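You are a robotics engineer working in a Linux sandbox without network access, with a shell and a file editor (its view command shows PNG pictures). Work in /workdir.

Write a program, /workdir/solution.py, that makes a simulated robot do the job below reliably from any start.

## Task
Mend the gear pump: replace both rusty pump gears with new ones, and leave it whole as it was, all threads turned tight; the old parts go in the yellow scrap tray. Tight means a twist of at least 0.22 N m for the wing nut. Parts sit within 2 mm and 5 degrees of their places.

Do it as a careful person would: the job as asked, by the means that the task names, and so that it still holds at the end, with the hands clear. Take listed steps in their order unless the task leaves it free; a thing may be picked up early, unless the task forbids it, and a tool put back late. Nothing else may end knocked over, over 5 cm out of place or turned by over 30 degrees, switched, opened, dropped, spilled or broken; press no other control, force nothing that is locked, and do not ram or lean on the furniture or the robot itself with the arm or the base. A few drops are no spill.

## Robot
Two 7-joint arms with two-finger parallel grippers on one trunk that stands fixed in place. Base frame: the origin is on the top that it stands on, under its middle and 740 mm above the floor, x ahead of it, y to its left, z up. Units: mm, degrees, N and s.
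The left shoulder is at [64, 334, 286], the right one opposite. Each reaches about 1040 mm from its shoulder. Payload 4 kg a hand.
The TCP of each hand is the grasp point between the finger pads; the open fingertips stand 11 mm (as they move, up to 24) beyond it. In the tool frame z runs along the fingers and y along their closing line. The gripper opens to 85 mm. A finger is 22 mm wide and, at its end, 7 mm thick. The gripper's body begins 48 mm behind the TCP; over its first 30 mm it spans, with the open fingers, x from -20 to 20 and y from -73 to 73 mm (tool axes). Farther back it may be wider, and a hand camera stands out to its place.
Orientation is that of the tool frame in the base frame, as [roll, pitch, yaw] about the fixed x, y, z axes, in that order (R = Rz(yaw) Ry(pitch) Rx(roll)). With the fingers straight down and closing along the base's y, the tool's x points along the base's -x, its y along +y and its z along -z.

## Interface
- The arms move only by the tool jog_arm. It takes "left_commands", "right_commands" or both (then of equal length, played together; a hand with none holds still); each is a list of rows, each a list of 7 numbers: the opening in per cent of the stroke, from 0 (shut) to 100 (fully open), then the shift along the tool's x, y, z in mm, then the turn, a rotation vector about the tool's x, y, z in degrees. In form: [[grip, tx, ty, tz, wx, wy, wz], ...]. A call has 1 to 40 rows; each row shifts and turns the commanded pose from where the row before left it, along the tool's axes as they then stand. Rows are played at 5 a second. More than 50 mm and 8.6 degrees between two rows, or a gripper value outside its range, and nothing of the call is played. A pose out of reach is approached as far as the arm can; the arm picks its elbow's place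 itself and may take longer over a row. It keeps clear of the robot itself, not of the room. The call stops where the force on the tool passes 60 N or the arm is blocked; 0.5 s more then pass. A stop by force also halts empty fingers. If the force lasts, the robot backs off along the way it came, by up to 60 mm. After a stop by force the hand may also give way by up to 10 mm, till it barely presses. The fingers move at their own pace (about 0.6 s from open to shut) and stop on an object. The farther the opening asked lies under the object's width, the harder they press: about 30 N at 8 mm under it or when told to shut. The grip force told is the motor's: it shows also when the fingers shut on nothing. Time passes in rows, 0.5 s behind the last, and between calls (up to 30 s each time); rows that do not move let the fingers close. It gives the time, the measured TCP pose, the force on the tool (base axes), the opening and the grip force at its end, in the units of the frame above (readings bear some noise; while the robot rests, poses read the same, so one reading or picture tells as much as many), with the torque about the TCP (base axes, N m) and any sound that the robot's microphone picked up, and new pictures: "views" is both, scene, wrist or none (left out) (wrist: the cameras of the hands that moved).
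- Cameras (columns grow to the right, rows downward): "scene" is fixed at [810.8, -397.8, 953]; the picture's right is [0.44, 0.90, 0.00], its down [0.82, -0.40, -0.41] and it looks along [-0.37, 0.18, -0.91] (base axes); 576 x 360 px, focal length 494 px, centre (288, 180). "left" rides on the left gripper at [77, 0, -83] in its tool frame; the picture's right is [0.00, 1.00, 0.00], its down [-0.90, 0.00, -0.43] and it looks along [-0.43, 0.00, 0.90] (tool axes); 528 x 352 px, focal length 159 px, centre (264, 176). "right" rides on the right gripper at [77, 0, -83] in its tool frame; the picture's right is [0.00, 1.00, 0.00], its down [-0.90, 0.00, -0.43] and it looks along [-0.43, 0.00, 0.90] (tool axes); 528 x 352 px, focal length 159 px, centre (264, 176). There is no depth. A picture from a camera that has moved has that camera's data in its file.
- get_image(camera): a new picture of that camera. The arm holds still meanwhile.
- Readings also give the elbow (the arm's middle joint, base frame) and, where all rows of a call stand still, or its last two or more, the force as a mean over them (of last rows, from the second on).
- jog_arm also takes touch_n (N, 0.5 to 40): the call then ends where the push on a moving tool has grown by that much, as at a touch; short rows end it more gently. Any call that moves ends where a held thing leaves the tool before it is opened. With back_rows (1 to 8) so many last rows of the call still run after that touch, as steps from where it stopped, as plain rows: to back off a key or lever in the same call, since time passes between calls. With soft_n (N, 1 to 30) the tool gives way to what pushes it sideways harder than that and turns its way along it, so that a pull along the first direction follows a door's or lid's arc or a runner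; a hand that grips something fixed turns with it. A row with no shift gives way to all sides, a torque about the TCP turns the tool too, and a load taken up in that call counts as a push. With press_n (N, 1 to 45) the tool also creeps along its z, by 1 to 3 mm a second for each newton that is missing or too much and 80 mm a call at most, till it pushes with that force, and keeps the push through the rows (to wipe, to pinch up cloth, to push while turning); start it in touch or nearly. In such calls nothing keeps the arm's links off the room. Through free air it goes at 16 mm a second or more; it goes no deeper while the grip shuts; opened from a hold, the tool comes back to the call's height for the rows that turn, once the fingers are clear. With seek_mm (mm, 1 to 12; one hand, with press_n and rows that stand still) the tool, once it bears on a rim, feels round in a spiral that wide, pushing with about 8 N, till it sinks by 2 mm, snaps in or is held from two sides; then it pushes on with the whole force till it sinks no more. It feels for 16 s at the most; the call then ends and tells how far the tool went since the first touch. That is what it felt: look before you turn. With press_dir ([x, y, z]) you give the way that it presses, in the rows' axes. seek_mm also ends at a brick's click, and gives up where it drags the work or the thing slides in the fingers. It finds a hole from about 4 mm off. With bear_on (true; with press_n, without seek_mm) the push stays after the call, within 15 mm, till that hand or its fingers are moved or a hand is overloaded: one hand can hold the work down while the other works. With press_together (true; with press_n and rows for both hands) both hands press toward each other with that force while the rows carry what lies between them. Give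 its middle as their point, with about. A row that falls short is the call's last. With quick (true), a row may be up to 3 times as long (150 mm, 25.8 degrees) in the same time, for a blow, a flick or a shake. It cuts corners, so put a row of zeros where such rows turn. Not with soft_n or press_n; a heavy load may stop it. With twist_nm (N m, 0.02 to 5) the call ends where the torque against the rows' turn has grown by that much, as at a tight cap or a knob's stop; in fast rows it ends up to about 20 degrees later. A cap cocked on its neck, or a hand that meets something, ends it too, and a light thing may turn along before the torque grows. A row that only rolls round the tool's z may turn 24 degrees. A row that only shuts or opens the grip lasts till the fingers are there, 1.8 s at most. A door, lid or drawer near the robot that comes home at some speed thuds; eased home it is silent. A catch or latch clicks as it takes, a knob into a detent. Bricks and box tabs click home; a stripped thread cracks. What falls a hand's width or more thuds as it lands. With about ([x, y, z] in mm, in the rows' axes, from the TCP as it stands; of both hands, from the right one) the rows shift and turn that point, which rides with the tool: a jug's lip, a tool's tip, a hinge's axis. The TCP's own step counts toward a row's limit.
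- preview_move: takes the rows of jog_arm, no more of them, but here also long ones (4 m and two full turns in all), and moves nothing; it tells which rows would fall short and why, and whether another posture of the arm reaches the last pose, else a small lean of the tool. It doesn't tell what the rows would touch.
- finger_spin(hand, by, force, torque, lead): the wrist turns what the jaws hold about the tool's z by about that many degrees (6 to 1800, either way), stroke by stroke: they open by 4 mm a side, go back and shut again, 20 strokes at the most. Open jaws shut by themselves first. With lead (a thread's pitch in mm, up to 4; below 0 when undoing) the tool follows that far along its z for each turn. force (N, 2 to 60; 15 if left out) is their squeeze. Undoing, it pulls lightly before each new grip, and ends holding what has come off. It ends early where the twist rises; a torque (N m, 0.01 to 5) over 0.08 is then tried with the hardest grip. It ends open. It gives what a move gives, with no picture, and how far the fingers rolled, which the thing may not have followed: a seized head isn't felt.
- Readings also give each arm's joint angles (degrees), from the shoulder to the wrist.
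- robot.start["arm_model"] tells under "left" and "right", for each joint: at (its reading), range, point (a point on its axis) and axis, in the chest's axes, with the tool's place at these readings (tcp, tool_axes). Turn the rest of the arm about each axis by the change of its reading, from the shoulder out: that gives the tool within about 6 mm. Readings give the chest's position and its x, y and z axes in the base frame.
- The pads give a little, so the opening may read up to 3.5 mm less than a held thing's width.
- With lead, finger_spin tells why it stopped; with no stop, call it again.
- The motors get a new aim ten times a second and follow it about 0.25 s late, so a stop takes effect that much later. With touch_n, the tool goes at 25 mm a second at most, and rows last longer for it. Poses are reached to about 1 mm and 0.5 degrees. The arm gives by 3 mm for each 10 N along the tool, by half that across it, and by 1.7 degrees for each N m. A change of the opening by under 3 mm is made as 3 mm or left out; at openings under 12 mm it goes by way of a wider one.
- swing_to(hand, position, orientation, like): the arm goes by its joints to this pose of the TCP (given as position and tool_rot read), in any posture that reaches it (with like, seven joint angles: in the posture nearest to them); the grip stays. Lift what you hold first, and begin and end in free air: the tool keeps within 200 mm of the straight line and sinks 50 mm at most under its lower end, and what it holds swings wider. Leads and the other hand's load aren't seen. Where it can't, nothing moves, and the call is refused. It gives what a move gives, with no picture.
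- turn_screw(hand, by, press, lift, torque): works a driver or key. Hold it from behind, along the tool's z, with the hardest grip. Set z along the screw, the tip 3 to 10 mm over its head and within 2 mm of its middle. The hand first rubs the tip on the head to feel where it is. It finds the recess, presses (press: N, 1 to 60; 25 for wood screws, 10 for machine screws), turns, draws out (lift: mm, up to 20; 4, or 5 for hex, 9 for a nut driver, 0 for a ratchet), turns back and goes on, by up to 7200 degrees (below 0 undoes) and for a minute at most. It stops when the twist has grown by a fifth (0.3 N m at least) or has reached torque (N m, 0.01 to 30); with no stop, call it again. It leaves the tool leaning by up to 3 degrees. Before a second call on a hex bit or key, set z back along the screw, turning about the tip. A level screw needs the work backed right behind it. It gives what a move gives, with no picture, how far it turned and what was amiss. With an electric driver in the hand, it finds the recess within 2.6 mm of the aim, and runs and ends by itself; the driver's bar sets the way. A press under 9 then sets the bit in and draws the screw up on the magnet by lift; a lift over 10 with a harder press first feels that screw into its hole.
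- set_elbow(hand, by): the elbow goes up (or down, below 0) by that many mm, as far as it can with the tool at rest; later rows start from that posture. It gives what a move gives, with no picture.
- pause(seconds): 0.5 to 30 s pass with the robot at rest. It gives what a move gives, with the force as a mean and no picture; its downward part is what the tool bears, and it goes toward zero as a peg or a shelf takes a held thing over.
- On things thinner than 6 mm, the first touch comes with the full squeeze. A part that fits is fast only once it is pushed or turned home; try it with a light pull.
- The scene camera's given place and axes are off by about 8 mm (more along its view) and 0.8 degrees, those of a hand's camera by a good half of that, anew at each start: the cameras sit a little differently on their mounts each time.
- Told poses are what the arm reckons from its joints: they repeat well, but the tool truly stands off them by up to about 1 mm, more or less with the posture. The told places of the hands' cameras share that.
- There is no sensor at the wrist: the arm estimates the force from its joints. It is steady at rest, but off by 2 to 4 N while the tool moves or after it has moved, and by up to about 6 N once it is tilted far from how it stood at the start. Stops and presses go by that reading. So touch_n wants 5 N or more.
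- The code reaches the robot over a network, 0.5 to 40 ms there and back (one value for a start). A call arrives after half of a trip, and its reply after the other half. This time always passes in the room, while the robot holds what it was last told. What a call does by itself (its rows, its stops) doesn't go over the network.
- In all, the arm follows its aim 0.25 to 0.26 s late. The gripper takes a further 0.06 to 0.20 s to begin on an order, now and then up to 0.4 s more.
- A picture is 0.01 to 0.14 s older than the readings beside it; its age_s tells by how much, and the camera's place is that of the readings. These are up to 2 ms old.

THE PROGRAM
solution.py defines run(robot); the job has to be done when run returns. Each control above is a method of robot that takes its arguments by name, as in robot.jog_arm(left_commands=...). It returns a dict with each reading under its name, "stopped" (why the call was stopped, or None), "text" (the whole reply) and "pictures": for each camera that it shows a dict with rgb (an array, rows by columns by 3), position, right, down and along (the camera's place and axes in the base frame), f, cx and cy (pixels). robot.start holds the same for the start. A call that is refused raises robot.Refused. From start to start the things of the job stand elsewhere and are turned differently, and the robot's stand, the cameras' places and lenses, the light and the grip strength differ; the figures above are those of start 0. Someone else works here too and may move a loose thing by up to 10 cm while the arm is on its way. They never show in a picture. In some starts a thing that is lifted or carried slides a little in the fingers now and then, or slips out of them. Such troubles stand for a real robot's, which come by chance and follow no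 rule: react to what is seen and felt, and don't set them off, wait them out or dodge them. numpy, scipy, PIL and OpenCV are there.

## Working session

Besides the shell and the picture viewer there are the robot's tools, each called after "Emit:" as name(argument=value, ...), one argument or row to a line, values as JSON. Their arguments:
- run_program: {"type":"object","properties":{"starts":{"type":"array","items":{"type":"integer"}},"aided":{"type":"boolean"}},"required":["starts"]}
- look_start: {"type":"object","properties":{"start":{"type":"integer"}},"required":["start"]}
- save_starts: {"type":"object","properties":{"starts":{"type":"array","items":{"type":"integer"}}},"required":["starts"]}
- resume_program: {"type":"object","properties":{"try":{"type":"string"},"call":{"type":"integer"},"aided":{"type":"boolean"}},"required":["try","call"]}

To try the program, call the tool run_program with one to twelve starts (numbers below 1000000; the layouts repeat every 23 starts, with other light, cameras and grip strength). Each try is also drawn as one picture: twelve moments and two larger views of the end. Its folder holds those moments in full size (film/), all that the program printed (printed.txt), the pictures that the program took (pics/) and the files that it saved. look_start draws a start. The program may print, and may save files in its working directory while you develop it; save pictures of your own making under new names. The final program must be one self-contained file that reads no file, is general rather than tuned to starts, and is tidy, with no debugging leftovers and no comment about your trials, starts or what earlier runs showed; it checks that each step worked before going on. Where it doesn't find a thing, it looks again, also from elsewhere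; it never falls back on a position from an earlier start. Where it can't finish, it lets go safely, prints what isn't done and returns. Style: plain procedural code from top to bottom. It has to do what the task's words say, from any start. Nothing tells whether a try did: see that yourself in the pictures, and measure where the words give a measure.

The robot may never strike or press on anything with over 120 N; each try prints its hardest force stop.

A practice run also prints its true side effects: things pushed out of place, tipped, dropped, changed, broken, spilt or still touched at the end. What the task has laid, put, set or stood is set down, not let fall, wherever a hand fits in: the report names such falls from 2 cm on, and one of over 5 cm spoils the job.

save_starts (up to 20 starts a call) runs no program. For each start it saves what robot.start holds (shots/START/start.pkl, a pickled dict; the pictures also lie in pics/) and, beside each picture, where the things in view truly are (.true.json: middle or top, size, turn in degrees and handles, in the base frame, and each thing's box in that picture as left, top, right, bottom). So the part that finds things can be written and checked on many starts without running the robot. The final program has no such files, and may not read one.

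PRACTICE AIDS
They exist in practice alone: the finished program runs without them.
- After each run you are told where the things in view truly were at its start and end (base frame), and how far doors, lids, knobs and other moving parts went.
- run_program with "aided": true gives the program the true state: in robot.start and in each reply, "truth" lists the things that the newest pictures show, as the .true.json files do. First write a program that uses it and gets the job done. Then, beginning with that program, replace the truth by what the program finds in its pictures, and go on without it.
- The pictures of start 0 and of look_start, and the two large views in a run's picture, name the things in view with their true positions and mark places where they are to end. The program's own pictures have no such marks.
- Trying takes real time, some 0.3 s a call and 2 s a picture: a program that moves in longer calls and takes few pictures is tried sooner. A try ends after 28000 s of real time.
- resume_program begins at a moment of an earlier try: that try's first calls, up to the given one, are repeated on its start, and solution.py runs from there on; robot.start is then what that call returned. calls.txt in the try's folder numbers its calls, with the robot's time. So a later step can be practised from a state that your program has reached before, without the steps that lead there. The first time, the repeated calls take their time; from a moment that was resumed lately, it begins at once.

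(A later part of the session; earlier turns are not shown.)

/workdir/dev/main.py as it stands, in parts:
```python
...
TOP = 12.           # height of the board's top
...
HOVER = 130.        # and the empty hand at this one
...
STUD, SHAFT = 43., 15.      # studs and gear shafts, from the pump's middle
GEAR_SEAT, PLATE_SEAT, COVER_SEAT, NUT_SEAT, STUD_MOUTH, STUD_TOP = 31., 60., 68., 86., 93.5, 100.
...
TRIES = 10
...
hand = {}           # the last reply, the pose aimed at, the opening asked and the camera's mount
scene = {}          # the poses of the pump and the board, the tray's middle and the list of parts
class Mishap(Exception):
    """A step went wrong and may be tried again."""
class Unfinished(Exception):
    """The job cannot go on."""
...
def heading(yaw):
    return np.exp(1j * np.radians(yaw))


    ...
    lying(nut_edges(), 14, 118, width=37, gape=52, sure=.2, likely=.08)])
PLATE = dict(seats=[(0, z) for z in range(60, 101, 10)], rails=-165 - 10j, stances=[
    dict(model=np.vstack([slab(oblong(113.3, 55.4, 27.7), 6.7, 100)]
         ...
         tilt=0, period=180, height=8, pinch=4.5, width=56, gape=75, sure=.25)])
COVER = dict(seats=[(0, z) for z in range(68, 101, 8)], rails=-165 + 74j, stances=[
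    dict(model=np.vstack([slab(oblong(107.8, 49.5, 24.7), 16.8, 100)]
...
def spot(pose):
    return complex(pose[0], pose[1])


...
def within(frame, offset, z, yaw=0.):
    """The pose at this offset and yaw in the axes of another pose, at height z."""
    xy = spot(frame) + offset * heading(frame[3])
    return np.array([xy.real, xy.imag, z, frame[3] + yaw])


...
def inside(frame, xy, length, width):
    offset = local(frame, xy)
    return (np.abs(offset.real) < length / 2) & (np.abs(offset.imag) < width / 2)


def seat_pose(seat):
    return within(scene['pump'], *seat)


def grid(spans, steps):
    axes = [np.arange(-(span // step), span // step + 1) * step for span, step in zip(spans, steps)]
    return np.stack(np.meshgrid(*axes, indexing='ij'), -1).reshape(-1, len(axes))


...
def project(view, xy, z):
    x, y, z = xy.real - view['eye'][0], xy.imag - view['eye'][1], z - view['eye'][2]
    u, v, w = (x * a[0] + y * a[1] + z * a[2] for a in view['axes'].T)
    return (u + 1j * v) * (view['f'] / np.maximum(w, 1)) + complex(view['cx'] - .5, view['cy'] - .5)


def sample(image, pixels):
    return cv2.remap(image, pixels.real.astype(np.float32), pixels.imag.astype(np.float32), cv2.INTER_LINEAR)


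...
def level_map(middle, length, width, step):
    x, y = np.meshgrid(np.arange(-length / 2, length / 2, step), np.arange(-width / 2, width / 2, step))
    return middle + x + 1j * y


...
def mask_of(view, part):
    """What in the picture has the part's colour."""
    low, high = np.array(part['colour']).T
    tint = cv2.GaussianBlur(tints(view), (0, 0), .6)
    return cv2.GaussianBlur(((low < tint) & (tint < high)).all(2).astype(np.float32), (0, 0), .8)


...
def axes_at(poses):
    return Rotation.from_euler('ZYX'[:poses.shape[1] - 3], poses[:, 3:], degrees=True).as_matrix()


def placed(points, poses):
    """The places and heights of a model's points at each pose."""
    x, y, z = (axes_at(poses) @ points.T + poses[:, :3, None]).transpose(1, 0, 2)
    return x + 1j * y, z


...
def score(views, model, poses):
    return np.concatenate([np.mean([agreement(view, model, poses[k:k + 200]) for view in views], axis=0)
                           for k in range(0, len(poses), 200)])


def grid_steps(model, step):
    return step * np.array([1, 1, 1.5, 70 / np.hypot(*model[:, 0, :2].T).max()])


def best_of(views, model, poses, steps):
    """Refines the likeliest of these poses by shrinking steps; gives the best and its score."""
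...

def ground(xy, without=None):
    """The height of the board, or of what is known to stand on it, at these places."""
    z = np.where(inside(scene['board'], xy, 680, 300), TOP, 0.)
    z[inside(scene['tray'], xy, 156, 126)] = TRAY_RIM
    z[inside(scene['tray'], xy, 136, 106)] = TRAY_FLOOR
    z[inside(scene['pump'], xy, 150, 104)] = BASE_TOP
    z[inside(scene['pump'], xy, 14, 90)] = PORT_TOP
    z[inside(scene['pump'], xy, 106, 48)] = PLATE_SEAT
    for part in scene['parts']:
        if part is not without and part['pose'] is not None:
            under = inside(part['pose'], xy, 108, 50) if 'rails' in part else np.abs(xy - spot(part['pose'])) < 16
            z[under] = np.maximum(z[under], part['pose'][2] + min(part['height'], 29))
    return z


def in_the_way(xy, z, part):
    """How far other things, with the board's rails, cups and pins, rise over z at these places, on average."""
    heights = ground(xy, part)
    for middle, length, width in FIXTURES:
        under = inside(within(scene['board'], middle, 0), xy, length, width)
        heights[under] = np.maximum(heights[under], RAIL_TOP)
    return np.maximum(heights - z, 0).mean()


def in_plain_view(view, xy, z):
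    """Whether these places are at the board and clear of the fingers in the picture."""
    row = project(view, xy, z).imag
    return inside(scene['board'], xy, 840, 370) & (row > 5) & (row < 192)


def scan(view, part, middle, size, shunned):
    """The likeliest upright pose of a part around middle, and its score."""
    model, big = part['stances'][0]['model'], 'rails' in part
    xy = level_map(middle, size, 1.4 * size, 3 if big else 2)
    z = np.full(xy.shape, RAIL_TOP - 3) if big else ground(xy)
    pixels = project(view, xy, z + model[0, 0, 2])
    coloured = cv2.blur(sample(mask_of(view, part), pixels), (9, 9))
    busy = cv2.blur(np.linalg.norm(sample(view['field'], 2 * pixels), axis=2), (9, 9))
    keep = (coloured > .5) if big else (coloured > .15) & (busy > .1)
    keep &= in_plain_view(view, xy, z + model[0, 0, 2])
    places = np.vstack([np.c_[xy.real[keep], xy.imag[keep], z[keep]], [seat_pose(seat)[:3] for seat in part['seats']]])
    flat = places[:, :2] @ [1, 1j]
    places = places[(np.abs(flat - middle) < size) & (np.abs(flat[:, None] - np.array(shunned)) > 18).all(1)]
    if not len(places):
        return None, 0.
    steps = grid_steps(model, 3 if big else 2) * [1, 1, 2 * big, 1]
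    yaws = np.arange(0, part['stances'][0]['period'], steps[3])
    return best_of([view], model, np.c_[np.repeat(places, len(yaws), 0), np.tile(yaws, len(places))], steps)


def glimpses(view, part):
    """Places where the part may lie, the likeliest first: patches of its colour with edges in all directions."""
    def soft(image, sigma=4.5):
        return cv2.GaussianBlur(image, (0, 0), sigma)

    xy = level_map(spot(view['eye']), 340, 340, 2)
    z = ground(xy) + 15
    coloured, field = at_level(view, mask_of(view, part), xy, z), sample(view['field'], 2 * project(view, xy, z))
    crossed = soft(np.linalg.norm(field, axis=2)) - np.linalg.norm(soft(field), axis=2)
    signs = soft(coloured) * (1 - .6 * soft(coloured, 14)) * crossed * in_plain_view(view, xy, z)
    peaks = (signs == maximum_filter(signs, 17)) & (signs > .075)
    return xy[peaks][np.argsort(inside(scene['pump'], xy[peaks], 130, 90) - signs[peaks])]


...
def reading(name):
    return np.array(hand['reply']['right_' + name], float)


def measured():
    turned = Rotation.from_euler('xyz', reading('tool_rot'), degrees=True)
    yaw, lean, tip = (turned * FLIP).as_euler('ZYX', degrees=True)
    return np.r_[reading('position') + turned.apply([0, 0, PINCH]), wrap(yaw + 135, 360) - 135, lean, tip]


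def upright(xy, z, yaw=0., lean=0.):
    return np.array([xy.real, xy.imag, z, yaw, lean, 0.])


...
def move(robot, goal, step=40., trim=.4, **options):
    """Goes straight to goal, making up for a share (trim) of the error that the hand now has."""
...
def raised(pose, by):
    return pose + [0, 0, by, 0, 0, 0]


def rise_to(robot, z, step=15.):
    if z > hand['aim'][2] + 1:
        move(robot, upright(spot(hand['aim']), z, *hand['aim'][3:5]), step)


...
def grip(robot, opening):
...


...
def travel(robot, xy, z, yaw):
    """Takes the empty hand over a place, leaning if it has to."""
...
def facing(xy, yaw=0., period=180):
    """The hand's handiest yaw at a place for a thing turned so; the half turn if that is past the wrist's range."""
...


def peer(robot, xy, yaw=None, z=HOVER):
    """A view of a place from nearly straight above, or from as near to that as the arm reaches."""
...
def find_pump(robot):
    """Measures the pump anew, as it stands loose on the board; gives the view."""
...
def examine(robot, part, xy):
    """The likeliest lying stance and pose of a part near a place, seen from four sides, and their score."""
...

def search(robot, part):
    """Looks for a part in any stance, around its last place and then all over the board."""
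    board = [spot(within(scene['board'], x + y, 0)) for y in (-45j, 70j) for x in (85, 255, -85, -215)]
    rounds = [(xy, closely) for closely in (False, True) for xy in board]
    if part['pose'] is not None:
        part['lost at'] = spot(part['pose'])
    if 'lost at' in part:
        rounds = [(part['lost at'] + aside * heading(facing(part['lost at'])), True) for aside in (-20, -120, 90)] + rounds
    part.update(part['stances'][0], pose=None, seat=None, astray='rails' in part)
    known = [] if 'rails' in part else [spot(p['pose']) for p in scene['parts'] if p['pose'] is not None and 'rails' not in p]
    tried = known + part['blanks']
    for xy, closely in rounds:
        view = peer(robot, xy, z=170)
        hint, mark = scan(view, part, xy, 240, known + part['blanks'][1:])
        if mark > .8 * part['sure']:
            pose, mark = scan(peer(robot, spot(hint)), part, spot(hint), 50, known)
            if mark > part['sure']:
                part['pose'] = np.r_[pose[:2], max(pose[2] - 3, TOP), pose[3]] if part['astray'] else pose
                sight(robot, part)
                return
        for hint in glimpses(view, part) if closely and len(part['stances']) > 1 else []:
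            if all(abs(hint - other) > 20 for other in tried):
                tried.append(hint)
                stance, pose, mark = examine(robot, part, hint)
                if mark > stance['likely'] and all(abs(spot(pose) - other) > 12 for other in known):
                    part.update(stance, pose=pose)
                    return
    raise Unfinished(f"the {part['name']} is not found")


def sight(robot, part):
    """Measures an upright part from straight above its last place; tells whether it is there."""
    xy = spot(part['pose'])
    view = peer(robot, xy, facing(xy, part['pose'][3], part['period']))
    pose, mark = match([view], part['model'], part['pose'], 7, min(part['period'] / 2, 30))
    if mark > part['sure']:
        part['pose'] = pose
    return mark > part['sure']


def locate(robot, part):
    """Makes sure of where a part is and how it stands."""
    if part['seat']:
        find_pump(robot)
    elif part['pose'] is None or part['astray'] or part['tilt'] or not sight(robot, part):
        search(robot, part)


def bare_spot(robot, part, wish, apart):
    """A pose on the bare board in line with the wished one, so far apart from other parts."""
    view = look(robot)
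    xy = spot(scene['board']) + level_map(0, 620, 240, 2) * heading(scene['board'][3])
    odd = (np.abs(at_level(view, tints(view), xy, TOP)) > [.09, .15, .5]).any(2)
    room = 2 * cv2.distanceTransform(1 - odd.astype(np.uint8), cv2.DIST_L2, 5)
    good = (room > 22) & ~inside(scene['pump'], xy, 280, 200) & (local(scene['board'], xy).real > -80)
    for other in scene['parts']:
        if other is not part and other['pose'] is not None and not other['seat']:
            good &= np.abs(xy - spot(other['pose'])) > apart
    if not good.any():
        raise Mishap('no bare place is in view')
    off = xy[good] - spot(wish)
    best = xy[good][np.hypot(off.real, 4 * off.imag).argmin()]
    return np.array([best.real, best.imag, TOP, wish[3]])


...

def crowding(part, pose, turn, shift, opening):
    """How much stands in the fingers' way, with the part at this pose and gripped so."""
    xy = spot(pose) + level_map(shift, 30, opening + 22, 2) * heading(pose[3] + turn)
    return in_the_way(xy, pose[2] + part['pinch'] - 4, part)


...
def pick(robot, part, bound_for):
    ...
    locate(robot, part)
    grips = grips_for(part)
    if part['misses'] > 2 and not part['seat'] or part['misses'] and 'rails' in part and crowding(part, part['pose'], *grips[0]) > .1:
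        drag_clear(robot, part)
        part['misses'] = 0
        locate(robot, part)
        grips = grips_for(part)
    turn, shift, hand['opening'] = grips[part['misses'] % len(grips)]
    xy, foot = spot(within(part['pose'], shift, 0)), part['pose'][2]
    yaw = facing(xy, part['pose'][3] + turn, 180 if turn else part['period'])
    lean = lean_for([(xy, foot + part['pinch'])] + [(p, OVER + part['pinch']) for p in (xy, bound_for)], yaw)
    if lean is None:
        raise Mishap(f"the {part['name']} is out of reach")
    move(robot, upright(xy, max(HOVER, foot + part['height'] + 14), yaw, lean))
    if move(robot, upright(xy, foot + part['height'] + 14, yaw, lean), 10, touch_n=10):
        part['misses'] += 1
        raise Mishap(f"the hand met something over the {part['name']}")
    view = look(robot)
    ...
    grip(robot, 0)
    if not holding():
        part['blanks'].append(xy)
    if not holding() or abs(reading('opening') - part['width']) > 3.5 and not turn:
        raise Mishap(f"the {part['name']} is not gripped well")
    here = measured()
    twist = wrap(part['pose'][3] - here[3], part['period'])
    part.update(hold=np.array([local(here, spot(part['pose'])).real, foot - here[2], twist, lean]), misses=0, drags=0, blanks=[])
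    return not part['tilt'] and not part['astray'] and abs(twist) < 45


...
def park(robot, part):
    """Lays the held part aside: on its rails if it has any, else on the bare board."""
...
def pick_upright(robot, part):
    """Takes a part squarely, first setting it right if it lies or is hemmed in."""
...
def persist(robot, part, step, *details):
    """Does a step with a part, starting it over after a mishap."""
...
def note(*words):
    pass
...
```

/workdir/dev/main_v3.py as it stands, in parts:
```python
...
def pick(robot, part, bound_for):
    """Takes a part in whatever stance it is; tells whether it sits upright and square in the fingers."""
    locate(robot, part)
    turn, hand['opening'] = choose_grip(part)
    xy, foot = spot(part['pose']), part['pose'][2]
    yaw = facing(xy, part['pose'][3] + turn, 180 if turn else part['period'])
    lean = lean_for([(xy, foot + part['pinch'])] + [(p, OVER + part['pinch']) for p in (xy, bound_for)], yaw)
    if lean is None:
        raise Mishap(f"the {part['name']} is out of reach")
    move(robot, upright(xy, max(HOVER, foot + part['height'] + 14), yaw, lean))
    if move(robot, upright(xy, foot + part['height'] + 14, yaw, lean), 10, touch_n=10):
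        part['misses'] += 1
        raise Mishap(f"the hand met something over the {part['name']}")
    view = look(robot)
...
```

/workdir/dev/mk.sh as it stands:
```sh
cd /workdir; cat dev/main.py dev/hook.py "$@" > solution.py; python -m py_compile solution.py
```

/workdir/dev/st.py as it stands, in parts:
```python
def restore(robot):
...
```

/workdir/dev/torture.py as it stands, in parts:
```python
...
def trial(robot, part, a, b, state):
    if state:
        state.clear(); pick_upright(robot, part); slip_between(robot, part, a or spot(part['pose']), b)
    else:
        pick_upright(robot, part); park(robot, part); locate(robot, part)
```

```bash
cd /workdir && python - <<'E'
s=open('dev/main.py').read()
def sub(old,new,cnt=1):
    global s
    assert s.count(old)==cnt,(s.count(old),old)
    s=s.replace(old,new)
def cut(a,b,new):
    global s
    i=s.index(a); j=s.index(b,i); s=s[:i]+new+s[j:]

sub('''def ground(xy, without=None):''','''def match_askew(views, model, xy):
    """The model's best pose around xy at any height, lean and tip, and its score: from blurred edges to sharp ones."""
    steps, dice = np.array([10, 10, 14, 12, 15, 25]), np.random.default_rng(0)
    poses = [xy.real, xy.imag, TOP + 44, 0, 0, 0] + grid([70, 70, 42, 90, 30, 75], steps)
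    for blur, kept in ((8, 2000), (5, 500), (3, 150), (2, 50), (1, 20), (.5, 10), (.1, 5)):
        blurred = [dict(view, field=cv2.GaussianBlur(view['field'], (0, 0), blur)) for view in views]
        marks = score(blurred, model[::int(np.ceil(blur))], poses)
        best = poses[np.argsort(-marks)[:kept]]
        poses = np.vstack([best, np.repeat(best, 60, 0) + (blur + .4) / 20 * steps * dice.normal(size=(60 * kept, 6))])
    return best[0], marks.max()


def ground(xy, without=None):''')

sub('''    """How far other things, with the board's rails, cups and pins, rise over z at these places, on average."""
    heights = ground(xy, part)
''','''    """How far other things, with the studs and the board's rails, cups and pins, rise over z at these places, on average."""
    heights = ground(xy, part)
    heights[inside(scene['pump'], xy, 2 * STUD + 10, 12)] = STUD_TOP
''')

cut('def scan(view','def glimpses','''def scan(view, part, middle, size, shunned):
    """The likeliest upright pose of a small part around middle, and its score."""
    model = part['stances'][0]['model']
    xy = level_map(middle, size, 1.4 * size, 2)
    z = ground(xy)
    pixels = project(view, xy, z + model[0, 0, 2])
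    coloured = cv2.blur(sample(mask_of(view, part), pixels), (9, 9))
    busy = cv2.blur(np.linalg.norm(sample(view['field'], 2 * pixels), axis=2), (9, 9))
    keep = (coloured > .15) & (busy > .1) & in_plain_view(view, xy, z + model[0, 0, 2])
    places = np.vstack([np.c_[xy.real[keep], xy.imag[keep], z[keep]], [seat_pose(seat)[:3] for seat in part['seats']]])
    flat = places[:, :2] @ [1, 1j]
    places = places[(np.abs(flat - middle) < size) & (np.abs(flat[:, None] - np.array(shunned)) > 18).all(1)]
    if not len(places):
        return None, 0.
    steps = grid_steps(model, 2) * [1, 1, 0, 1]
    yaws = np.arange(0, part['stances'][0]['period'], steps[3])
    return best_of([view], model, np.c_[np.repeat(places, len(yaws), 0), np.tile(yaws, len(places))], steps)


''')
sub("PLATE = dict(seats=[(0, z) for z in range(60, 101, 10)], rails=","PLATE = dict(rails=")
sub("COVER = dict(seats=[(0, z) for z in range(68, 101, 8)], rails=","COVER = dict(rails=")

cut('def search(robot','def sight','''def search(robot, part):
    """Looks for a gear or a nut in any stance, around its last place and then all over the board."""
    board = [spot(within(scene['board'], x + y, 0)) for y in (-45j, 70j) for x in (85, 255, -85, -215)]
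    rounds = [(xy, closely) for closely in (False, True) for xy in board]
    if part['pose'] is not None:
        part['lost at'] = spot(part['pose'])
    if 'lost at' in part:
        rounds = [(part['lost at'] + aside * heading(facing(part['lost at'])), True) for aside in (-20, -120, 90)] + rounds
    part.update(part['stances'][0], pose=None, seat=None, astray=False)
    known = [spot(p['pose']) for p in scene['parts'] if p['pose'] is not None and 'rails' not in p]
    tried = known + part['blanks']
    for xy, closely in rounds:
        view = peer(robot, xy, z=170)
        hint, mark = scan(view, part, xy, 240, known + part['blanks'][1:])
        if mark > .8 * part['sure']:
            pose, mark = scan(peer(robot, spot(hint)), part, spot(hint), 50, known)
            if mark > part['sure']:
                part['pose'] = pose
                sight(robot, part)
                return
        for hint in glimpses(view, part) if closely else []:
            if all(abs(hint - other) > 20 for other in tried):
                tried.append(hint)
                stance, pose, mark = examine(robot, part, hint)
                if mark > stance['likely'] and all(abs(spot(pose) - other) > 12 for other in known):
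                    part.update(stance, pose=pose)
                    return
    raise Unfinished(f"the {part['name']} is not found")


def search_flat(robot, part):
    """Looks for the plate or the cover, however it lies, from its last place outwards; gives its pose with lean and tip."""
    last = spot(part['pose'])
    board = [spot(within(scene['board'], x + y, 0)) for y in (-80j, 60j) for x in (-260, -130, 0, 130, 260)]
    for xy in [last] + sorted(board, key=lambda place: abs(place - last)):
        yaw = facing(xy)
        views = [peer(robot, xy + aside * heading(yaw), yaw, 170) for aside in (90j, -50, -90j, 50)]
        pose, mark = match_askew(views, part['model'], xy)
        note('ASKEW', part['name'], pose, mark)
        if mark > 1.5 * part['sure']:
            part.update(pose=pose[:4], seat=None, astray=True)
            return pose
    raise Unfinished(f"the {part['name']} is not found")


''')
cut('def locate(robot','def bare_spot','''def locate(robot, part):
    """Makes sure of where a part is and how it stands; marks the plate or the cover if it has gone astray."""
    if part['seat']:
        find_pump(robot)
    elif part['pose'] is None or part['astray'] or part['tilt'] or not sight(robot, part):
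        if 'rails' in part:
            part['astray'] = True
        else:
            search(robot, part)


''')

cut('def crowding(part','    xy, foot = spot(within','''def crowding(part, pose, shift, opening):
    """How much stands in the way of the fingers and the hand, with the part at this pose and gripped so."""
    strip = level_map(shift, 30, opening + 22, 2)
    fingers, body = strip[np.abs(strip.imag) > part['width'] / 2 + 2], level_map(shift, 48, 152, 6).ravel()
    points = np.vstack([np.c_[xy.real, xy.imag, np.full(len(xy), part['pinch'] + z)] for xy, z in ((fingers, -4), (body, 60))])
    return in_the_way(*placed(points, pose[None]), part)


def drag_clear(robot, part):
    """Drags a hemmed-in part to where there is room to grip it, with the shut fingers pressed on its top."""
    def hindrance(shift):
        body = level_map(0, *np.ptp(part['model'][:, 0, :2], axis=0) - 6, 3) * heading(yaw) + xy
        return (sum(in_the_way(body + share * shift, TOP + 3, part) for share in (.25, .5, .75, 1)) + abs(shift) / 300
                + crowding(part, within(upright(xy + shift, 0, yaw), 0, TOP), 0, part['gape'])
                + 9 * ~inside(scene['board'], xy + shift, 620, 240))

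    xy, top, yaw = spot(part['pose']), part['pose'][2] + part['height'], facing(spot(part['pose']), part['pose'][3])
    shifts = sorted((far * heading(way) for far in (30, 60) for way in range(0, 360, 30)), key=hindrance)
    shift = shifts[part['drags'] % 5]
    note('DRAG', part['name'], part['pose'], np.round(shift))
    part.update(drags=part['drags'] + 1, misses=0, astray=True)
    hand['opening'] = 0
    travel(robot, xy, max(HOVER, top + 45), yaw)
    if move(robot, raised(hand['aim'], top + 28 - hand['aim'][2]), 10, touch_n=10) \\
            or move(robot, raised(hand['aim'], -38), 2, 0, touch_n=7):
        move(robot, raised(hand['aim'], -3), 3, 0)
        move(robot, hand['aim'] + [shift.real, shift.imag, 0, 0, 0, 0], 4, 0, touch_n=25)
    rise_to(robot, HOVER + 20, 10)
    grip(robot, 40)


def retrieve(robot, part):
    """Brings the plate or the cover back to its rails from wherever and however it lies."""
    for _ in range(TRIES):
        pose = search_flat(robot, part)
        grips = [(shift, opening) for opening in (part['gape'], part['width'] + 9) for shift in (0, 25, -25)]
        grips = [choice for choice in grips if crowding(part, pose, *choice) < .03][part['misses']:]
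        note('GRIPS', grips)
        if grips and part['misses'] < 3:
            break
        drag_clear(robot, part)
    else:
        raise Unfinished(f"there is no room to grip the {part['name']}")
    shift, hand['opening'] = grips[0]
    yaw = facing(spot(pose), pose[3])
    sense = heading(yaw - pose[3]).real
    goal, before = (np.r_[pose[:3] + axes_at(pose[None])[0] @ [shift, 0, z], yaw, sense * pose[4:]]
                    for z in (part['pinch'], part['height'] + 25))
    above = raised(before, max(HOVER + 30 - before[2], 10))
    part['misses'] += 1
    move(robot, above)
    if move(robot, before, 10, touch_n=10) or move(robot, goal, 3, .6, touch_n=9) and measured()[2] > goal[2] + 4:
        raise Mishap(f"the fingers met something at the {part['name']}")
    grip(robot, 0)
    if abs(reading('opening') - part['width']) > 3.5:
        raise Mishap(f"the {part['name']} is not gripped well")
    part.update(hold=np.array([-sense * shift, goal[2] - measured()[2] - part['pinch'], 0, 0]), misses=0, drags=0)
    move(robot, raised(hand['aim'], 30), 5)
    move(robot, raised(hand['aim'], max(above[2] - hand['aim'][2], 0)), 15)
    move(robot, upright(spot(hand['aim']), hand['aim'][2], yaw))
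    park(robot, part)


def grips_for(part):
    """Grips as a turn from the proper one and an opening, the one with most room first."""
    if part['seat'] or 'rails' in part:
        return [(0, part['gape'])]
    grips = [(0, part['gape']), (90, 2 * np.abs(part['model'][:, 0, 0]).max() + 14), (0, part['width'] + 10)]
    return sorted(grips, key=lambda choice: crowding(part, part['pose'] + [0, 0, 0, choice[0]], 0, choice[1]))


def pick(robot, part, bound_for):
    """Takes a part in whatever stance it is; tells whether it sits upright and square in the fingers."""
    if part['misses'] > 2 and not part['seat'] and 'rails' not in part:
        locate(robot, part)
        drag_clear(robot, part)
    settle(robot, part)
    grips = grips_for(part)
    turn, hand['opening'] = grips[part['misses'] % len(grips)]
''')
sub("    xy, foot = spot(within(part['pose'], shift, 0)), part['pose'][2]\n","    xy, foot = spot(part['pose']), part['pose'][2]\n")
sub("return not part['tilt'] and not part['astray'] and abs(twist) < 45","return not part['tilt'] and abs(twist) < 45")
# fold settle into locate
cut('def locate(robot','def bare_spot','''def locate(robot, part):
    """Makes sure of where a part is and how it stands; a stray plate or cover is first brought back to its rails."""
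    if part['seat']:
        find_pump(robot)
        return
    for _ in range(TRIES):
        if part['pose'] is not None and not part['astray'] and not part['tilt'] and sight(robot, part):
            return
        if 'rails' not in part:
            search(robot, part)
            return
        retrieve(robot, part)
    raise Mishap(f"the {part['name']} does not stay on its rails")


''')
sub("    settle(robot, part)\n","    locate(robot, part)\n")
sub('''        move(robot, upright(spot(hand['aim']), z, *hand['aim'][3:5]), step)''','''        move(robot, raised(hand['aim'], z - hand['aim'][2]), step)''')
open('dev/main.py','w').write(s)
E
cat > dev/x5.py <<'E'

_search_flat = search_flat
def search_flat(robot, part):
    pose = _search_flat(robot, part)
    c = [t for t in _D['truth'] or [] if part['name'] in t['name']]
    note('FOUND', part['name'], pose, c and (c[0]['centre'], c[0]['yaw'], c[0]['tilt'])); return pose
def mend(robot):
    P = restore(robot); nuts, (cover, plate), rusty, fresh = P[:2], P[2:4], P[4:6], P[6:]
    persist(robot, plate, locate)
    for k in range(8):
        persist(robot, plate, trial, None, spot(scene['pump']), [1])
    persist(robot, plate, put_in, (0, PLATE_SEAT, 0), STUD_TOP)
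    for k in range(8):
        persist(robot, cover, trial, None, spot(scene['pump']), [1])
E
python - <<'E'
s=open('/workdir/dev/torture.py').read()
s=s.replace("pick_upright(robot, part); park(robot, part); locate(robot, part)","if 'rails' not in part: pick_upright(robot, part); park(robot, part)\n        locate(robot, part)")
open('/workdir/dev/torture.py','w').write(s)
E
sh dev/mk.sh dev/inj.py dev/st.py dev/torture.py dev/x5.py
```

```text
(no output)
```

Emit:
resume_program(
  try="026_start1034",
  call=251,
  aided=true,
)

```text
start 1034: the program ran to its end; ended at 2278 s after 741 calls; force stops 0; side effects: none; picture: runs/028_start1034/film.png
truly, at the start (base frame, mm): new pump gear middle [695.0, -261.0, 37.0], turned 119.0 degrees; new pump gear middle [688.0, -340.0, 37.0], turned 130.0 degrees; bronze wear plate middle [525.0, -183.0, 64.0], turned 0.0 degrees; red pump cover middle [525.0, -183.0, 79.0], turned 0.0 degrees; wing nut middle [482.0, -183.0, 97.0], turned 0.0 degrees; wing nut middle [568.0, -183.0, 97.0], turned 0.0 degrees; scrap top [740.0, -140.0, 16.0], turned 0.0 degrees; gear pump leaflet middle [633.0, 120.0, 133.0], turned 8.0 degrees; red pump body middle [525.0, -183.0, 56.0], turned 0.0 degrees; gear pump job board middle [525.0, -195.0, 11.0], turned 0.0 degrees
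truly, at the end (base frame, mm): new pump gear middle [695.0, -261.0, 37.0], turned 119.0 degrees; new pump gear middle [688.0, -340.0, 37.0], turned 130.0 degrees; bronze wear plate middle [526.0, -184.0, 64.0], turned -180.0 degrees; red pump cover middle [433.0, -133.0, 35.0], turned 39.0 degrees; wing nut middle [526.0, -79.0, 23.0], turned -13.0 degrees; wing nut middle [591.0, -79.0, 23.0], turned 1.0 degrees; rusty pump gear middle [510.0, -184.0, 56.0], turned 1.0 degrees; rusty pump gear middle [540.0, -184.0, 56.0], turned 16.0 degrees; scrap top [740.0, -140.0, 16.0], turned 0.0 degrees; red pump body middle [525.0, -184.0, 56.0], turned 0.0 degrees; gear pump job board middle [525.0, -195.0, 11.0], turned 0.0 degrees; gear pump leaflet middle [633.0, 120.0, 133.0], turned 8.0 degrees; yellow scrap tray middle [740.0, -140.0, 26.0], turned 0.0 degrees
wear plate: the held thing left the tool
wear plate: the held thing left the tool
wear plate: the held thing left the tool
wear plate: the held thing left the tool
wear plate: the held thing left the tool
wear plate: the held thing left the tool
wear plate: the arm fell short of its aim
wear plate: the arm fell short of its aim
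wear plate: the arm fell short of its aim
wear plate: the arm fell short of its aim
wear plate: the held thing left the tool
wear plate: the held thing left the tool
cover: the held thing left the tool
cover: the held thing left the tool
cover: the held thing left the tool
The pump is not mended, as there is no room to grip the cover. In their seats: ['wear plate', 'rusty gear', 'rusty gear']
t 2277.6
```

```bash
cd /workdir && grep -E "SLIP|ASKEW|FOUND|GRIPS|DRAG|!!|jog|LOWER" runs/028_start1034/log.txt | sed 's/wear plate/P/; s/  */ /g' | cut -c1-150
```

```text
 388.7 ASKEW P [ 491.1 -266.5 12.4 1. -0.5 1.9] 0.58
 388.7 FOUND P [ 491.1 -266.5 12.4 1. -0.5 1.9] ([490.0, -267.0, 16.0], 1.0, 0)
 388.7 GRIPS []
 388.7 DRAG P [ 491.1 -266.5 12.4 1. ] (-15-26j)
 439.8 ASKEW P [ 478.9 -290.8 13. 1.2 -0.5 0.2] 0.74
 439.8 FOUND P [ 478.9 -290.8 13. 1.2 -0.5 0.2] ([477.0, -291.0, 16.0], 1.0, 0)
 439.8 GRIPS [(0, 75), (25, 75), (-25, 75), (0, 65), (25, 65), (-25, 65)]
 490.6 LOWER P off [-0.4 -0.3 0.2] then [0.1 0.2] short 0.87 hold [ 0. -3.8 0. 0. ] F [-1.6 -0.9 -4.4]
 514.0 SLIP P [549.6, -180.0, 134.0]
 517.4 !! recover P [ 549.6 -180. 118. -179.9 0. 0. ] 0.0
 526.6 ASKEW P [ 538.1 -181.7 100.9 0. -0.2 1.1] 0.57
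 526.6 FOUND P [ 538.1 -181.7 100.9 0. -0.2 1.1] ([537.0, -182.0, 104.0], 0.0, 0)
 526.6 GRIPS [(0, 75), (25, 75), (-25, 75), (0, 65), (25, 65), (-25, 65)]
 574.3 LOWER P off [-0.3 0.1 0.2] then [0.5 0.8] short 1.34 hold [ 0. -4.3 0. 0. ] F [-1.7 -0.4 -1.8]
 595.8 jog carry-move [339.2, -206.1, 135.1] [-1.7, -1.3, 1.0] -0.02 0.0 ['heard: thud']
 595.8 SLIP P [339.2, -206.1, 135.1]
 599.0 !! recover P [ 339.1 -206. 119.1 -179.4 -0.3 -0.2] 0.0
 607.4 ASKEW P [ 336.3 -204.3 22. 1.3 -0.1 -1.2] 0.72
 607.4 FOUND P [ 336.3 -204.3 22. 1.3 -0.1 -1.2] ([335.0, -205.0, 26.0], 2.0, 0)
 607.4 GRIPS [(0, 75), (25, 75), (-25, 75), (0, 65), (25, 65), (-25, 65)]
 657.8 LOWER P off [-0.1 -0. -0.2] then [-0. 0.1] short 0.25 hold [ 0. -4.1 0. 0. ] F [-2.5 -0.7 -0.5]
 681.1 SLIP P [431.2, -195.1, 134.9]
 683.5 !! recover P [ 431.3 -195.1 118.9 -179.9 0.2 -0.1] 0.0
 693.5 ASKEW P [ 443.4 -208.5 28.6 -42.8 -13.8 11.8] 0.76
 693.5 FOUND P [ 443.4 -208.5 28.6 -42.8 -13.8 11.8] ([441.0, -209.0, 31.0], -43.0, 18)
 693.5 GRIPS []
 693.5 DRAG P [ 443.4 -208.5 28.6 -42.8] (-30-52j)
 744.2 ASKEW P [ 440.2 -215.8 27.4 -52.1 -11.5 13. ] 0.76
 744.2 FOUND P [ 440.2 -215.8 27.4 -52.1 -11.5 13. ] ([438.0, -216.0, 30.0], -52.0, 18)
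 744.2 GRIPS []
 744.2 DRAG P [ 440.2 -215.8 27.4 -52.1] (-0-60j)
 793.9 ASKEW P [ 440.7 -224.5 27. -52.5 -1.2 32.3] 0.68
 793.9 FOUND P [ 440.7 -224.5 27. -52.5 -1.2 32.3] ([438.0, -226.0, 30.0], -53.0, 32)
 793.9 GRIPS []
 793.9 DRAG P [ 440.7 -224.5 27. -52.5] (-52-30j)
 845.3 ASKEW P [ 440.5 -224.7 26.3 -52.3 -1.1 31.7] 0.69
 845.3 FOUND P [ 440.5 -224.7 26.3 -52.3 -1.1 31.7] ([438.0, -226.0, 30.0], -52.0, 32)
 845.3 GRIPS []
 845.3 DRAG P [ 440.5 -224.7 26.3 -52.3] (-60+0j)
 896.4 ASKEW P [ 437.7 -225.5 25.7 -57.4 -8.3 19.6] 0.75
 896.4 FOUND P [ 437.7 -225.5 25.7 -57.4 -8.3 19.6] ([435.0, -226.0, 29.0], -57.0, 22)
 896.4 GRIPS [(25, 75), (25, 65)]
 951.4 LOWER P off [-0.4 -0.1 -0. ] then [ 0. -0.5] short 0.39 hold [25. -4.4 0. 0. ] F [-0.9 0.5 -3. ]
 972.6 SLIP P [455.6, -192.5, 134.2]
 975.5 !! recover P [ 455.6 -192.5 118.2 -180.4 -0. -0. ] 0.0
 984.7 ASKEW P [ 445. -213.7 29.2 -33.9 -16.2 10.1] 0.74
 984.7 FOUND P [ 445. -213.7 29.2 -33.9 -16.2 10.1] ([443.0, -213.0, 32.0], -34.0, 18)
 984.7 GRIPS [(-25, 75), (-25, 65)]
1035.9 LOWER P off [-0.3 -0.2 -0.1] then [ 0.5 -0. ] short 0.59 hold [-25. -4.8 0. 0. ] F [-1.2 -0.6 -3.4]
1056.8 SLIP P [409.3, -198.2, 133.9]
1059.1 !! recover P [ 409.3 -198.1 117.9 -180.5 -0. -0.2] 0.0
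1068.2 ASKEW P [ 402.6 -196.2 25.3 -5.1 -7.6 0.1] 0.77
1068.2 FOUND P [ 402.6 -196.2 25.3 -5.1 -7.6 0.1] ([402.0, -196.0, 28.0], -5.0, 7)
1068.2 GRIPS [(0, 75), (25, 75), (-25, 75), (0, 65), (25, 65), (-25, 65)]
1119.0 LOWER P off [ 0.6 0.2 -0. ] then [0.8 0.2] short 0.99 hold [ 0. -5.7 0. 0. ] F [-1.5 -0.7 -1.3]
1139.6 SLIP P [480.2, -189.3, 134.2]
1142.5 !! recover P [ 480.2 -189.3 118.2 -180.5 0. 0.1] 0.0
1150.0 ASKEW P [ 415.7 -253.3 18.1 85.4 0.7 6.9] 0.67
1150.0 FOUND P [ 415.7 -253.3 18.1 85.4 0.7 6.9] ([416.0, -252.0, 21.0], -95.0, 169)
1150.0 GRIPS [(0, 75), (-25, 75), (0, 65), (-25, 65)]
1180.3 jog retrieve-move [418.8, -250.9, 77.0] [-1.5, -1.0, 0.6] -0.02 75.1 ['right hand out of reach, approached as far as the arm can: row 11 (row 1
1185.0 !! recover P [ 417. -250.9 61.1 -96.7 -0.8 -6.5] 75.1
1194.6 ASKEW P [ 415.7 -253.3 17.3 85.1 0.6 6.1] 0.64
1194.6 FOUND P [ 415.7 -253.3 17.3 85.1 0.6 6.1] ([416.0, -252.0, 21.0], -95.0, 169)
1194.6 GRIPS [(-25, 75), (0, 65), (-25, 65)]
1194.6 jog retrieve-move [413.6, -276.7, 175.9] [-1.3, -1.0, 0.0] -0.04 75.1 ['right hand out of reach, approached as far as the arm can: row 13 (row 
1224.8 jog retrieve-move [412.8, -276.1, 85.9] [-2.1, 0.0, -0.8] -0.04 75.1 ['right hand out of reach, approached as far as the arm can: row 10 (row 1
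1229.1 !! recover P [ 411.1 -276.1 70. -97.6 -0.8 -5.9] 75.1
1240.0 ASKEW P [ 415.8 -253.3 17.8 84.9 0.1 7.1] 0.62
1240.0 FOUND P [ 415.8 -253.3 17.8 84.9 0.1 7.1] ([416.0, -252.0, 21.0], -95.0, 169)
1240.0 GRIPS [(0, 65), (-25, 65)]
1240.0 jog retrieve-move [418.6, -253.3, 175.8] [-1.3, -0.8, 0.0] 0.04 65.3 ['right hand out of reach, approached as far as the arm can: row 13 (row 1
1271.3 jog retrieve-move [417.5, -252.3, 76.4] [-2.0, -0.4, 0.2] -0.02 65.3 ['right hand out of reach, approached as far as the arm can: row 11 (row 1
1276.1 !! recover P [ 415.6 -252.1 60.5 -96.8 -0.2 -6.8] 65.3
1285.7 ASKEW P [ 415.7 -253. 17.4 85.4 0.8 5.4] 0.63
1285.7 FOUND P [ 415.7 -253. 17.4 85.4 0.8 5.4] ([416.0, -252.0, 21.0], -95.0, 169)
1285.7 GRIPS [(-25, 65)]
1285.7 DRAG P [ 415.7 -253. 17.4 85.4] (-0-30j)
1324.5 jog drag_clear-move [416.1, -269.0, 49.7] [1.6, 1.1, 4.5] 0.1 0.0 ['right hand out of reach, approached as far as the arm can: row 5 (row 5: jo
1326.0 !! recover P [ 416.2 -269. 33.7 -94.7 0.1 0.2] 0.0
1338.1 ASKEW P [ 408.5 -269. 18.3 79. 4.7 4.9] 0.65
1338.1 FOUND P [ 408.5 -269. 18.3 79. 4.7 4.9] ([409.0, -268.0, 22.0], -101.0, 171)
1338.1 GRIPS [(0, 75), (25, 75), (-25, 75), (0, 65), (25, 65), (-25, 65)]
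1392.8 LOWER P off [-0.2 -0.1 0.1] then [-0.1 0.3] short 2.45 hold [ 0. -5.1 0. 0. ] F [-1.9 -2.3 -1.8]
1414.9 jog carry-move [360.8, -204.0, 133.9] [-1.6, -0.1, 1.0] -0.03 0.0 ['heard: thud']
1414.9 SLIP P [360.8, -204.0, 133.9]
1418.2 !! recover P [ 360.8 -204. 117.9 -179.8 0.1 0. ] 0.0
1426.0 ASKEW P [ 372.5 -205. 22.6 1.2 -0.2 -2.1] 0.71
1426.0 FOUND P [ 372.5 -205. 22.6 1.2 -0.2 -2.1] ([372.0, -204.0, 26.0], -179.0, 180)
1426.0 GRIPS [(0, 75), (25, 75), (-25, 75), (0, 65), (25, 65), (-25, 65)]
1476.5 LOWER P off [-0.6 0.6 -0.2] then [-0.6 -0.1] short 1.02 hold [ 0. -3.8 0. 0. ] F [-2.4 -0.7 -2.5]
1498.5 SLIP P [407.8, -199.2, 134.0]
1501.5 !! recover P [ 407.8 -199.3 118. -180.2 0. 0.3] 0.0
1510.6 ASKEW P [ 417.1 -197.1 26.3 -0.7 -7.4 0.8] 0.75
1510.6 FOUND P [ 417.1 -197.1 26.3 -0.7 -7.4 0.8] ([416.0, -196.0, 30.0], 179.0, 173)
1510.6 GRIPS [(0, 75), (25, 75), (-25, 75), (0, 65), (25, 65), (-25, 65)]
1560.4 LOWER P off [-1. -0. -0.1] then [ 0.2 -0. ] short 0.85 hold [ 0. -4.5 0. 0. ] F [ 0.5 -1.2 -1.1]
1594.0 LOWER P off [-0.2 0.7 0.1] then [-0.3 -0.1] short 0.5 hold [-0.1 -4.9 0.1 0. ] F [-1.6 0. -0.8]
1616.0 SLIP cover [422.8, -144.5, 137.8]
1618.8 !! recover cover [ 422.8 -144.5 121.8 -180.4 0.1 -0.1] 0.0
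1626.8 ASKEW cover [ 432.8 -147.5 27.7 1.7 -7.3 -0.3] 0.58
1626.8 FOUND cover [ 432.8 -147.5 27.7 1.7 -7.3 -0.3] ([431.0, -147.0, 38.0], 2.0, 7)
1626.8 GRIPS [(0, 70), (25, 70), (-25, 70), (0, 59), (25, 59), (-25, 59)]
1676.5 LOWER cover off [-0.1 -0.3 0.2] then [-0.5 0.2] short 0.2 hold [ 0. -8.9 0. 0. ] F [-0.6 -1.8 -1.1]
1698.0 SLIP cover [443.8, -151.8, 138.1]
1700.5 !! recover cover [ 443.9 -151.8 122.1 -180.6 0.3 -0. ] 0.0
1708.7 ASKEW cover [ 442.8 -149.5 27.4 9.3 -16.7 -2.5] 0.61
1708.7 FOUND cover [ 442.8 -149.5 27.4 9.3 -16.7 -2.5] ([439.0, -149.0, 38.0], 9.0, 17)
1708.7 GRIPS [(0, 70), (-25, 70), (0, 59), (-25, 59)]
1759.2 LOWER cover off [-0. 0.3 -0.1] then [ 0.1 -0.3] short 0.26 hold [ 0. -7.9 0. 0. ] F [-1. -1.6 -2.2]
1780.2 SLIP cover [443.8, -153.2, 137.8]
1782.5 !! recover cover [ 443.8 -153.2 121.8 -181.2 -0. 0. ] 0.0
1790.7 ASKEW cover [ 444.1 -149. 27.7 35.8 -15.3 -11.4] 0.65
1790.7 FOUND cover [ 444.1 -149. 27.7 35.8 -15.3 -11.4] ([440.0, -148.0, 38.0], 36.0, 19)
1790.7 GRIPS []
1790.7 DRAG cover [ 444.1 -149. 27.7 35.8] 60j
1840.5 ASKEW cover [ 440. -141.3 26.7 36.6 -0.7 -37.4] 0.6
1840.5 FOUND cover [ 440. -141.3 26.7 36.6 -0.7 -37.4] ([436.0, -136.0, 35.0], 37.0, 38)
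1840.5 GRIPS []
1840.5 DRAG cover [ 440. -141.3 26.7 36.6] (-30+52j)
1888.7 ASKEW cover [ 439. -140.7 26.9 37.3 0.1 -36.7] 0.59
1888.7 FOUND cover [ 439. -140.7 26.9 37.3 0.1 -36.7] ([435.0, -135.0, 35.0], 37.0, 37)
1888.7 GRIPS []
1888.7 DRAG cover [ 439. -140.7 26.9 37.3] (-60+0j)
1938.7 ASKEW cover [ 438.6 -140.1 26. 37.7 -0.2 -35.9] 0.61
1938.7 FOUND cover [ 438.6 -140.1 26. 37.7 -0.2 -35.9] ([435.0, -135.0, 35.0], 38.0, 36)
1938.7 GRIPS []
1938.7 DRAG cover [ 438.6 -140.1 26. 37.7] (-30+52j)
1988.3 ASKEW cover [ 438.6 -140.2 27. 37.2 0.2 -36.1] 0.61
1988.3 FOUND cover [ 438.6 -140.2 27. 37.2 0.2 -36.1] ([435.0, -134.0, 35.0], 37.0, 36)
1988.3 GRIPS []
1988.3 DRAG cover [ 438.6 -140.2 27. 37.2] (-60+0j)
2037.0 ASKEW cover [ 438.3 -139.6 26.3 37.4 -0.2 -35.1] 0.61
2037.0 FOUND cover [ 438.3 -139.6 26.3 37.4 -0.2 -35.1] ([434.0, -134.0, 35.0], 37.0, 36)
2037.0 GRIPS []
2037.0 DRAG cover [ 438.3 -139.6 26.3 37.4] 60j
2087.0 ASKEW cover [ 437.9 -139.5 26.5 37.5 -0.2 -35.4] 0.61
2087.0 FOUND cover [ 437.9 -139.5 26.5 37.5 -0.2 -35.4] ([434.0, -134.0, 35.0], 38.0, 36)
2087.0 GRIPS []
2087.0 DRAG cover [ 437.9 -139.5 26.5 37.5] (-60+0j)
2136.4 ASKEW cover [ 438. -139.4 26. 37.7 -0.4 -36. ] 0.61
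2136.4 FOUND cover [ 438. -139.4 26. 37.7 -0.4 -36. ] ([434.0, -134.0, 35.0], 38.0, 36)
2136.4 GRIPS []
2136.4 DRAG cover [ 438. -139.4 26. 37.7] (-26+15j)
2184.1 ASKEW cover [ 437.7 -139. 25.7 37.5 -1.1 -35.1] 0.6
2184.1 FOUND cover [ 437.7 -139. 25.7 37.5 -1.1 -35.1] ([434.0, -134.0, 35.0], 38.0, 36)
2184.1 GRIPS []
2184.1 DRAG cover [ 437.7 -139. 25.7 37.5] (-60+0j)
2232.7 ASKEW cover [ 436.6 -138.6 25.8 38.3 -0.7 -34.9] 0.61
2232.7 FOUND cover [ 436.6 -138.6 25.8 38.3 -0.7 -34.9] ([433.0, -134.0, 35.0], 38.0, 36)
2232.7 GRIPS []
2232.7 DRAG cover [ 436.6 -138.6 25.8 38.3] (-30+52j)
```

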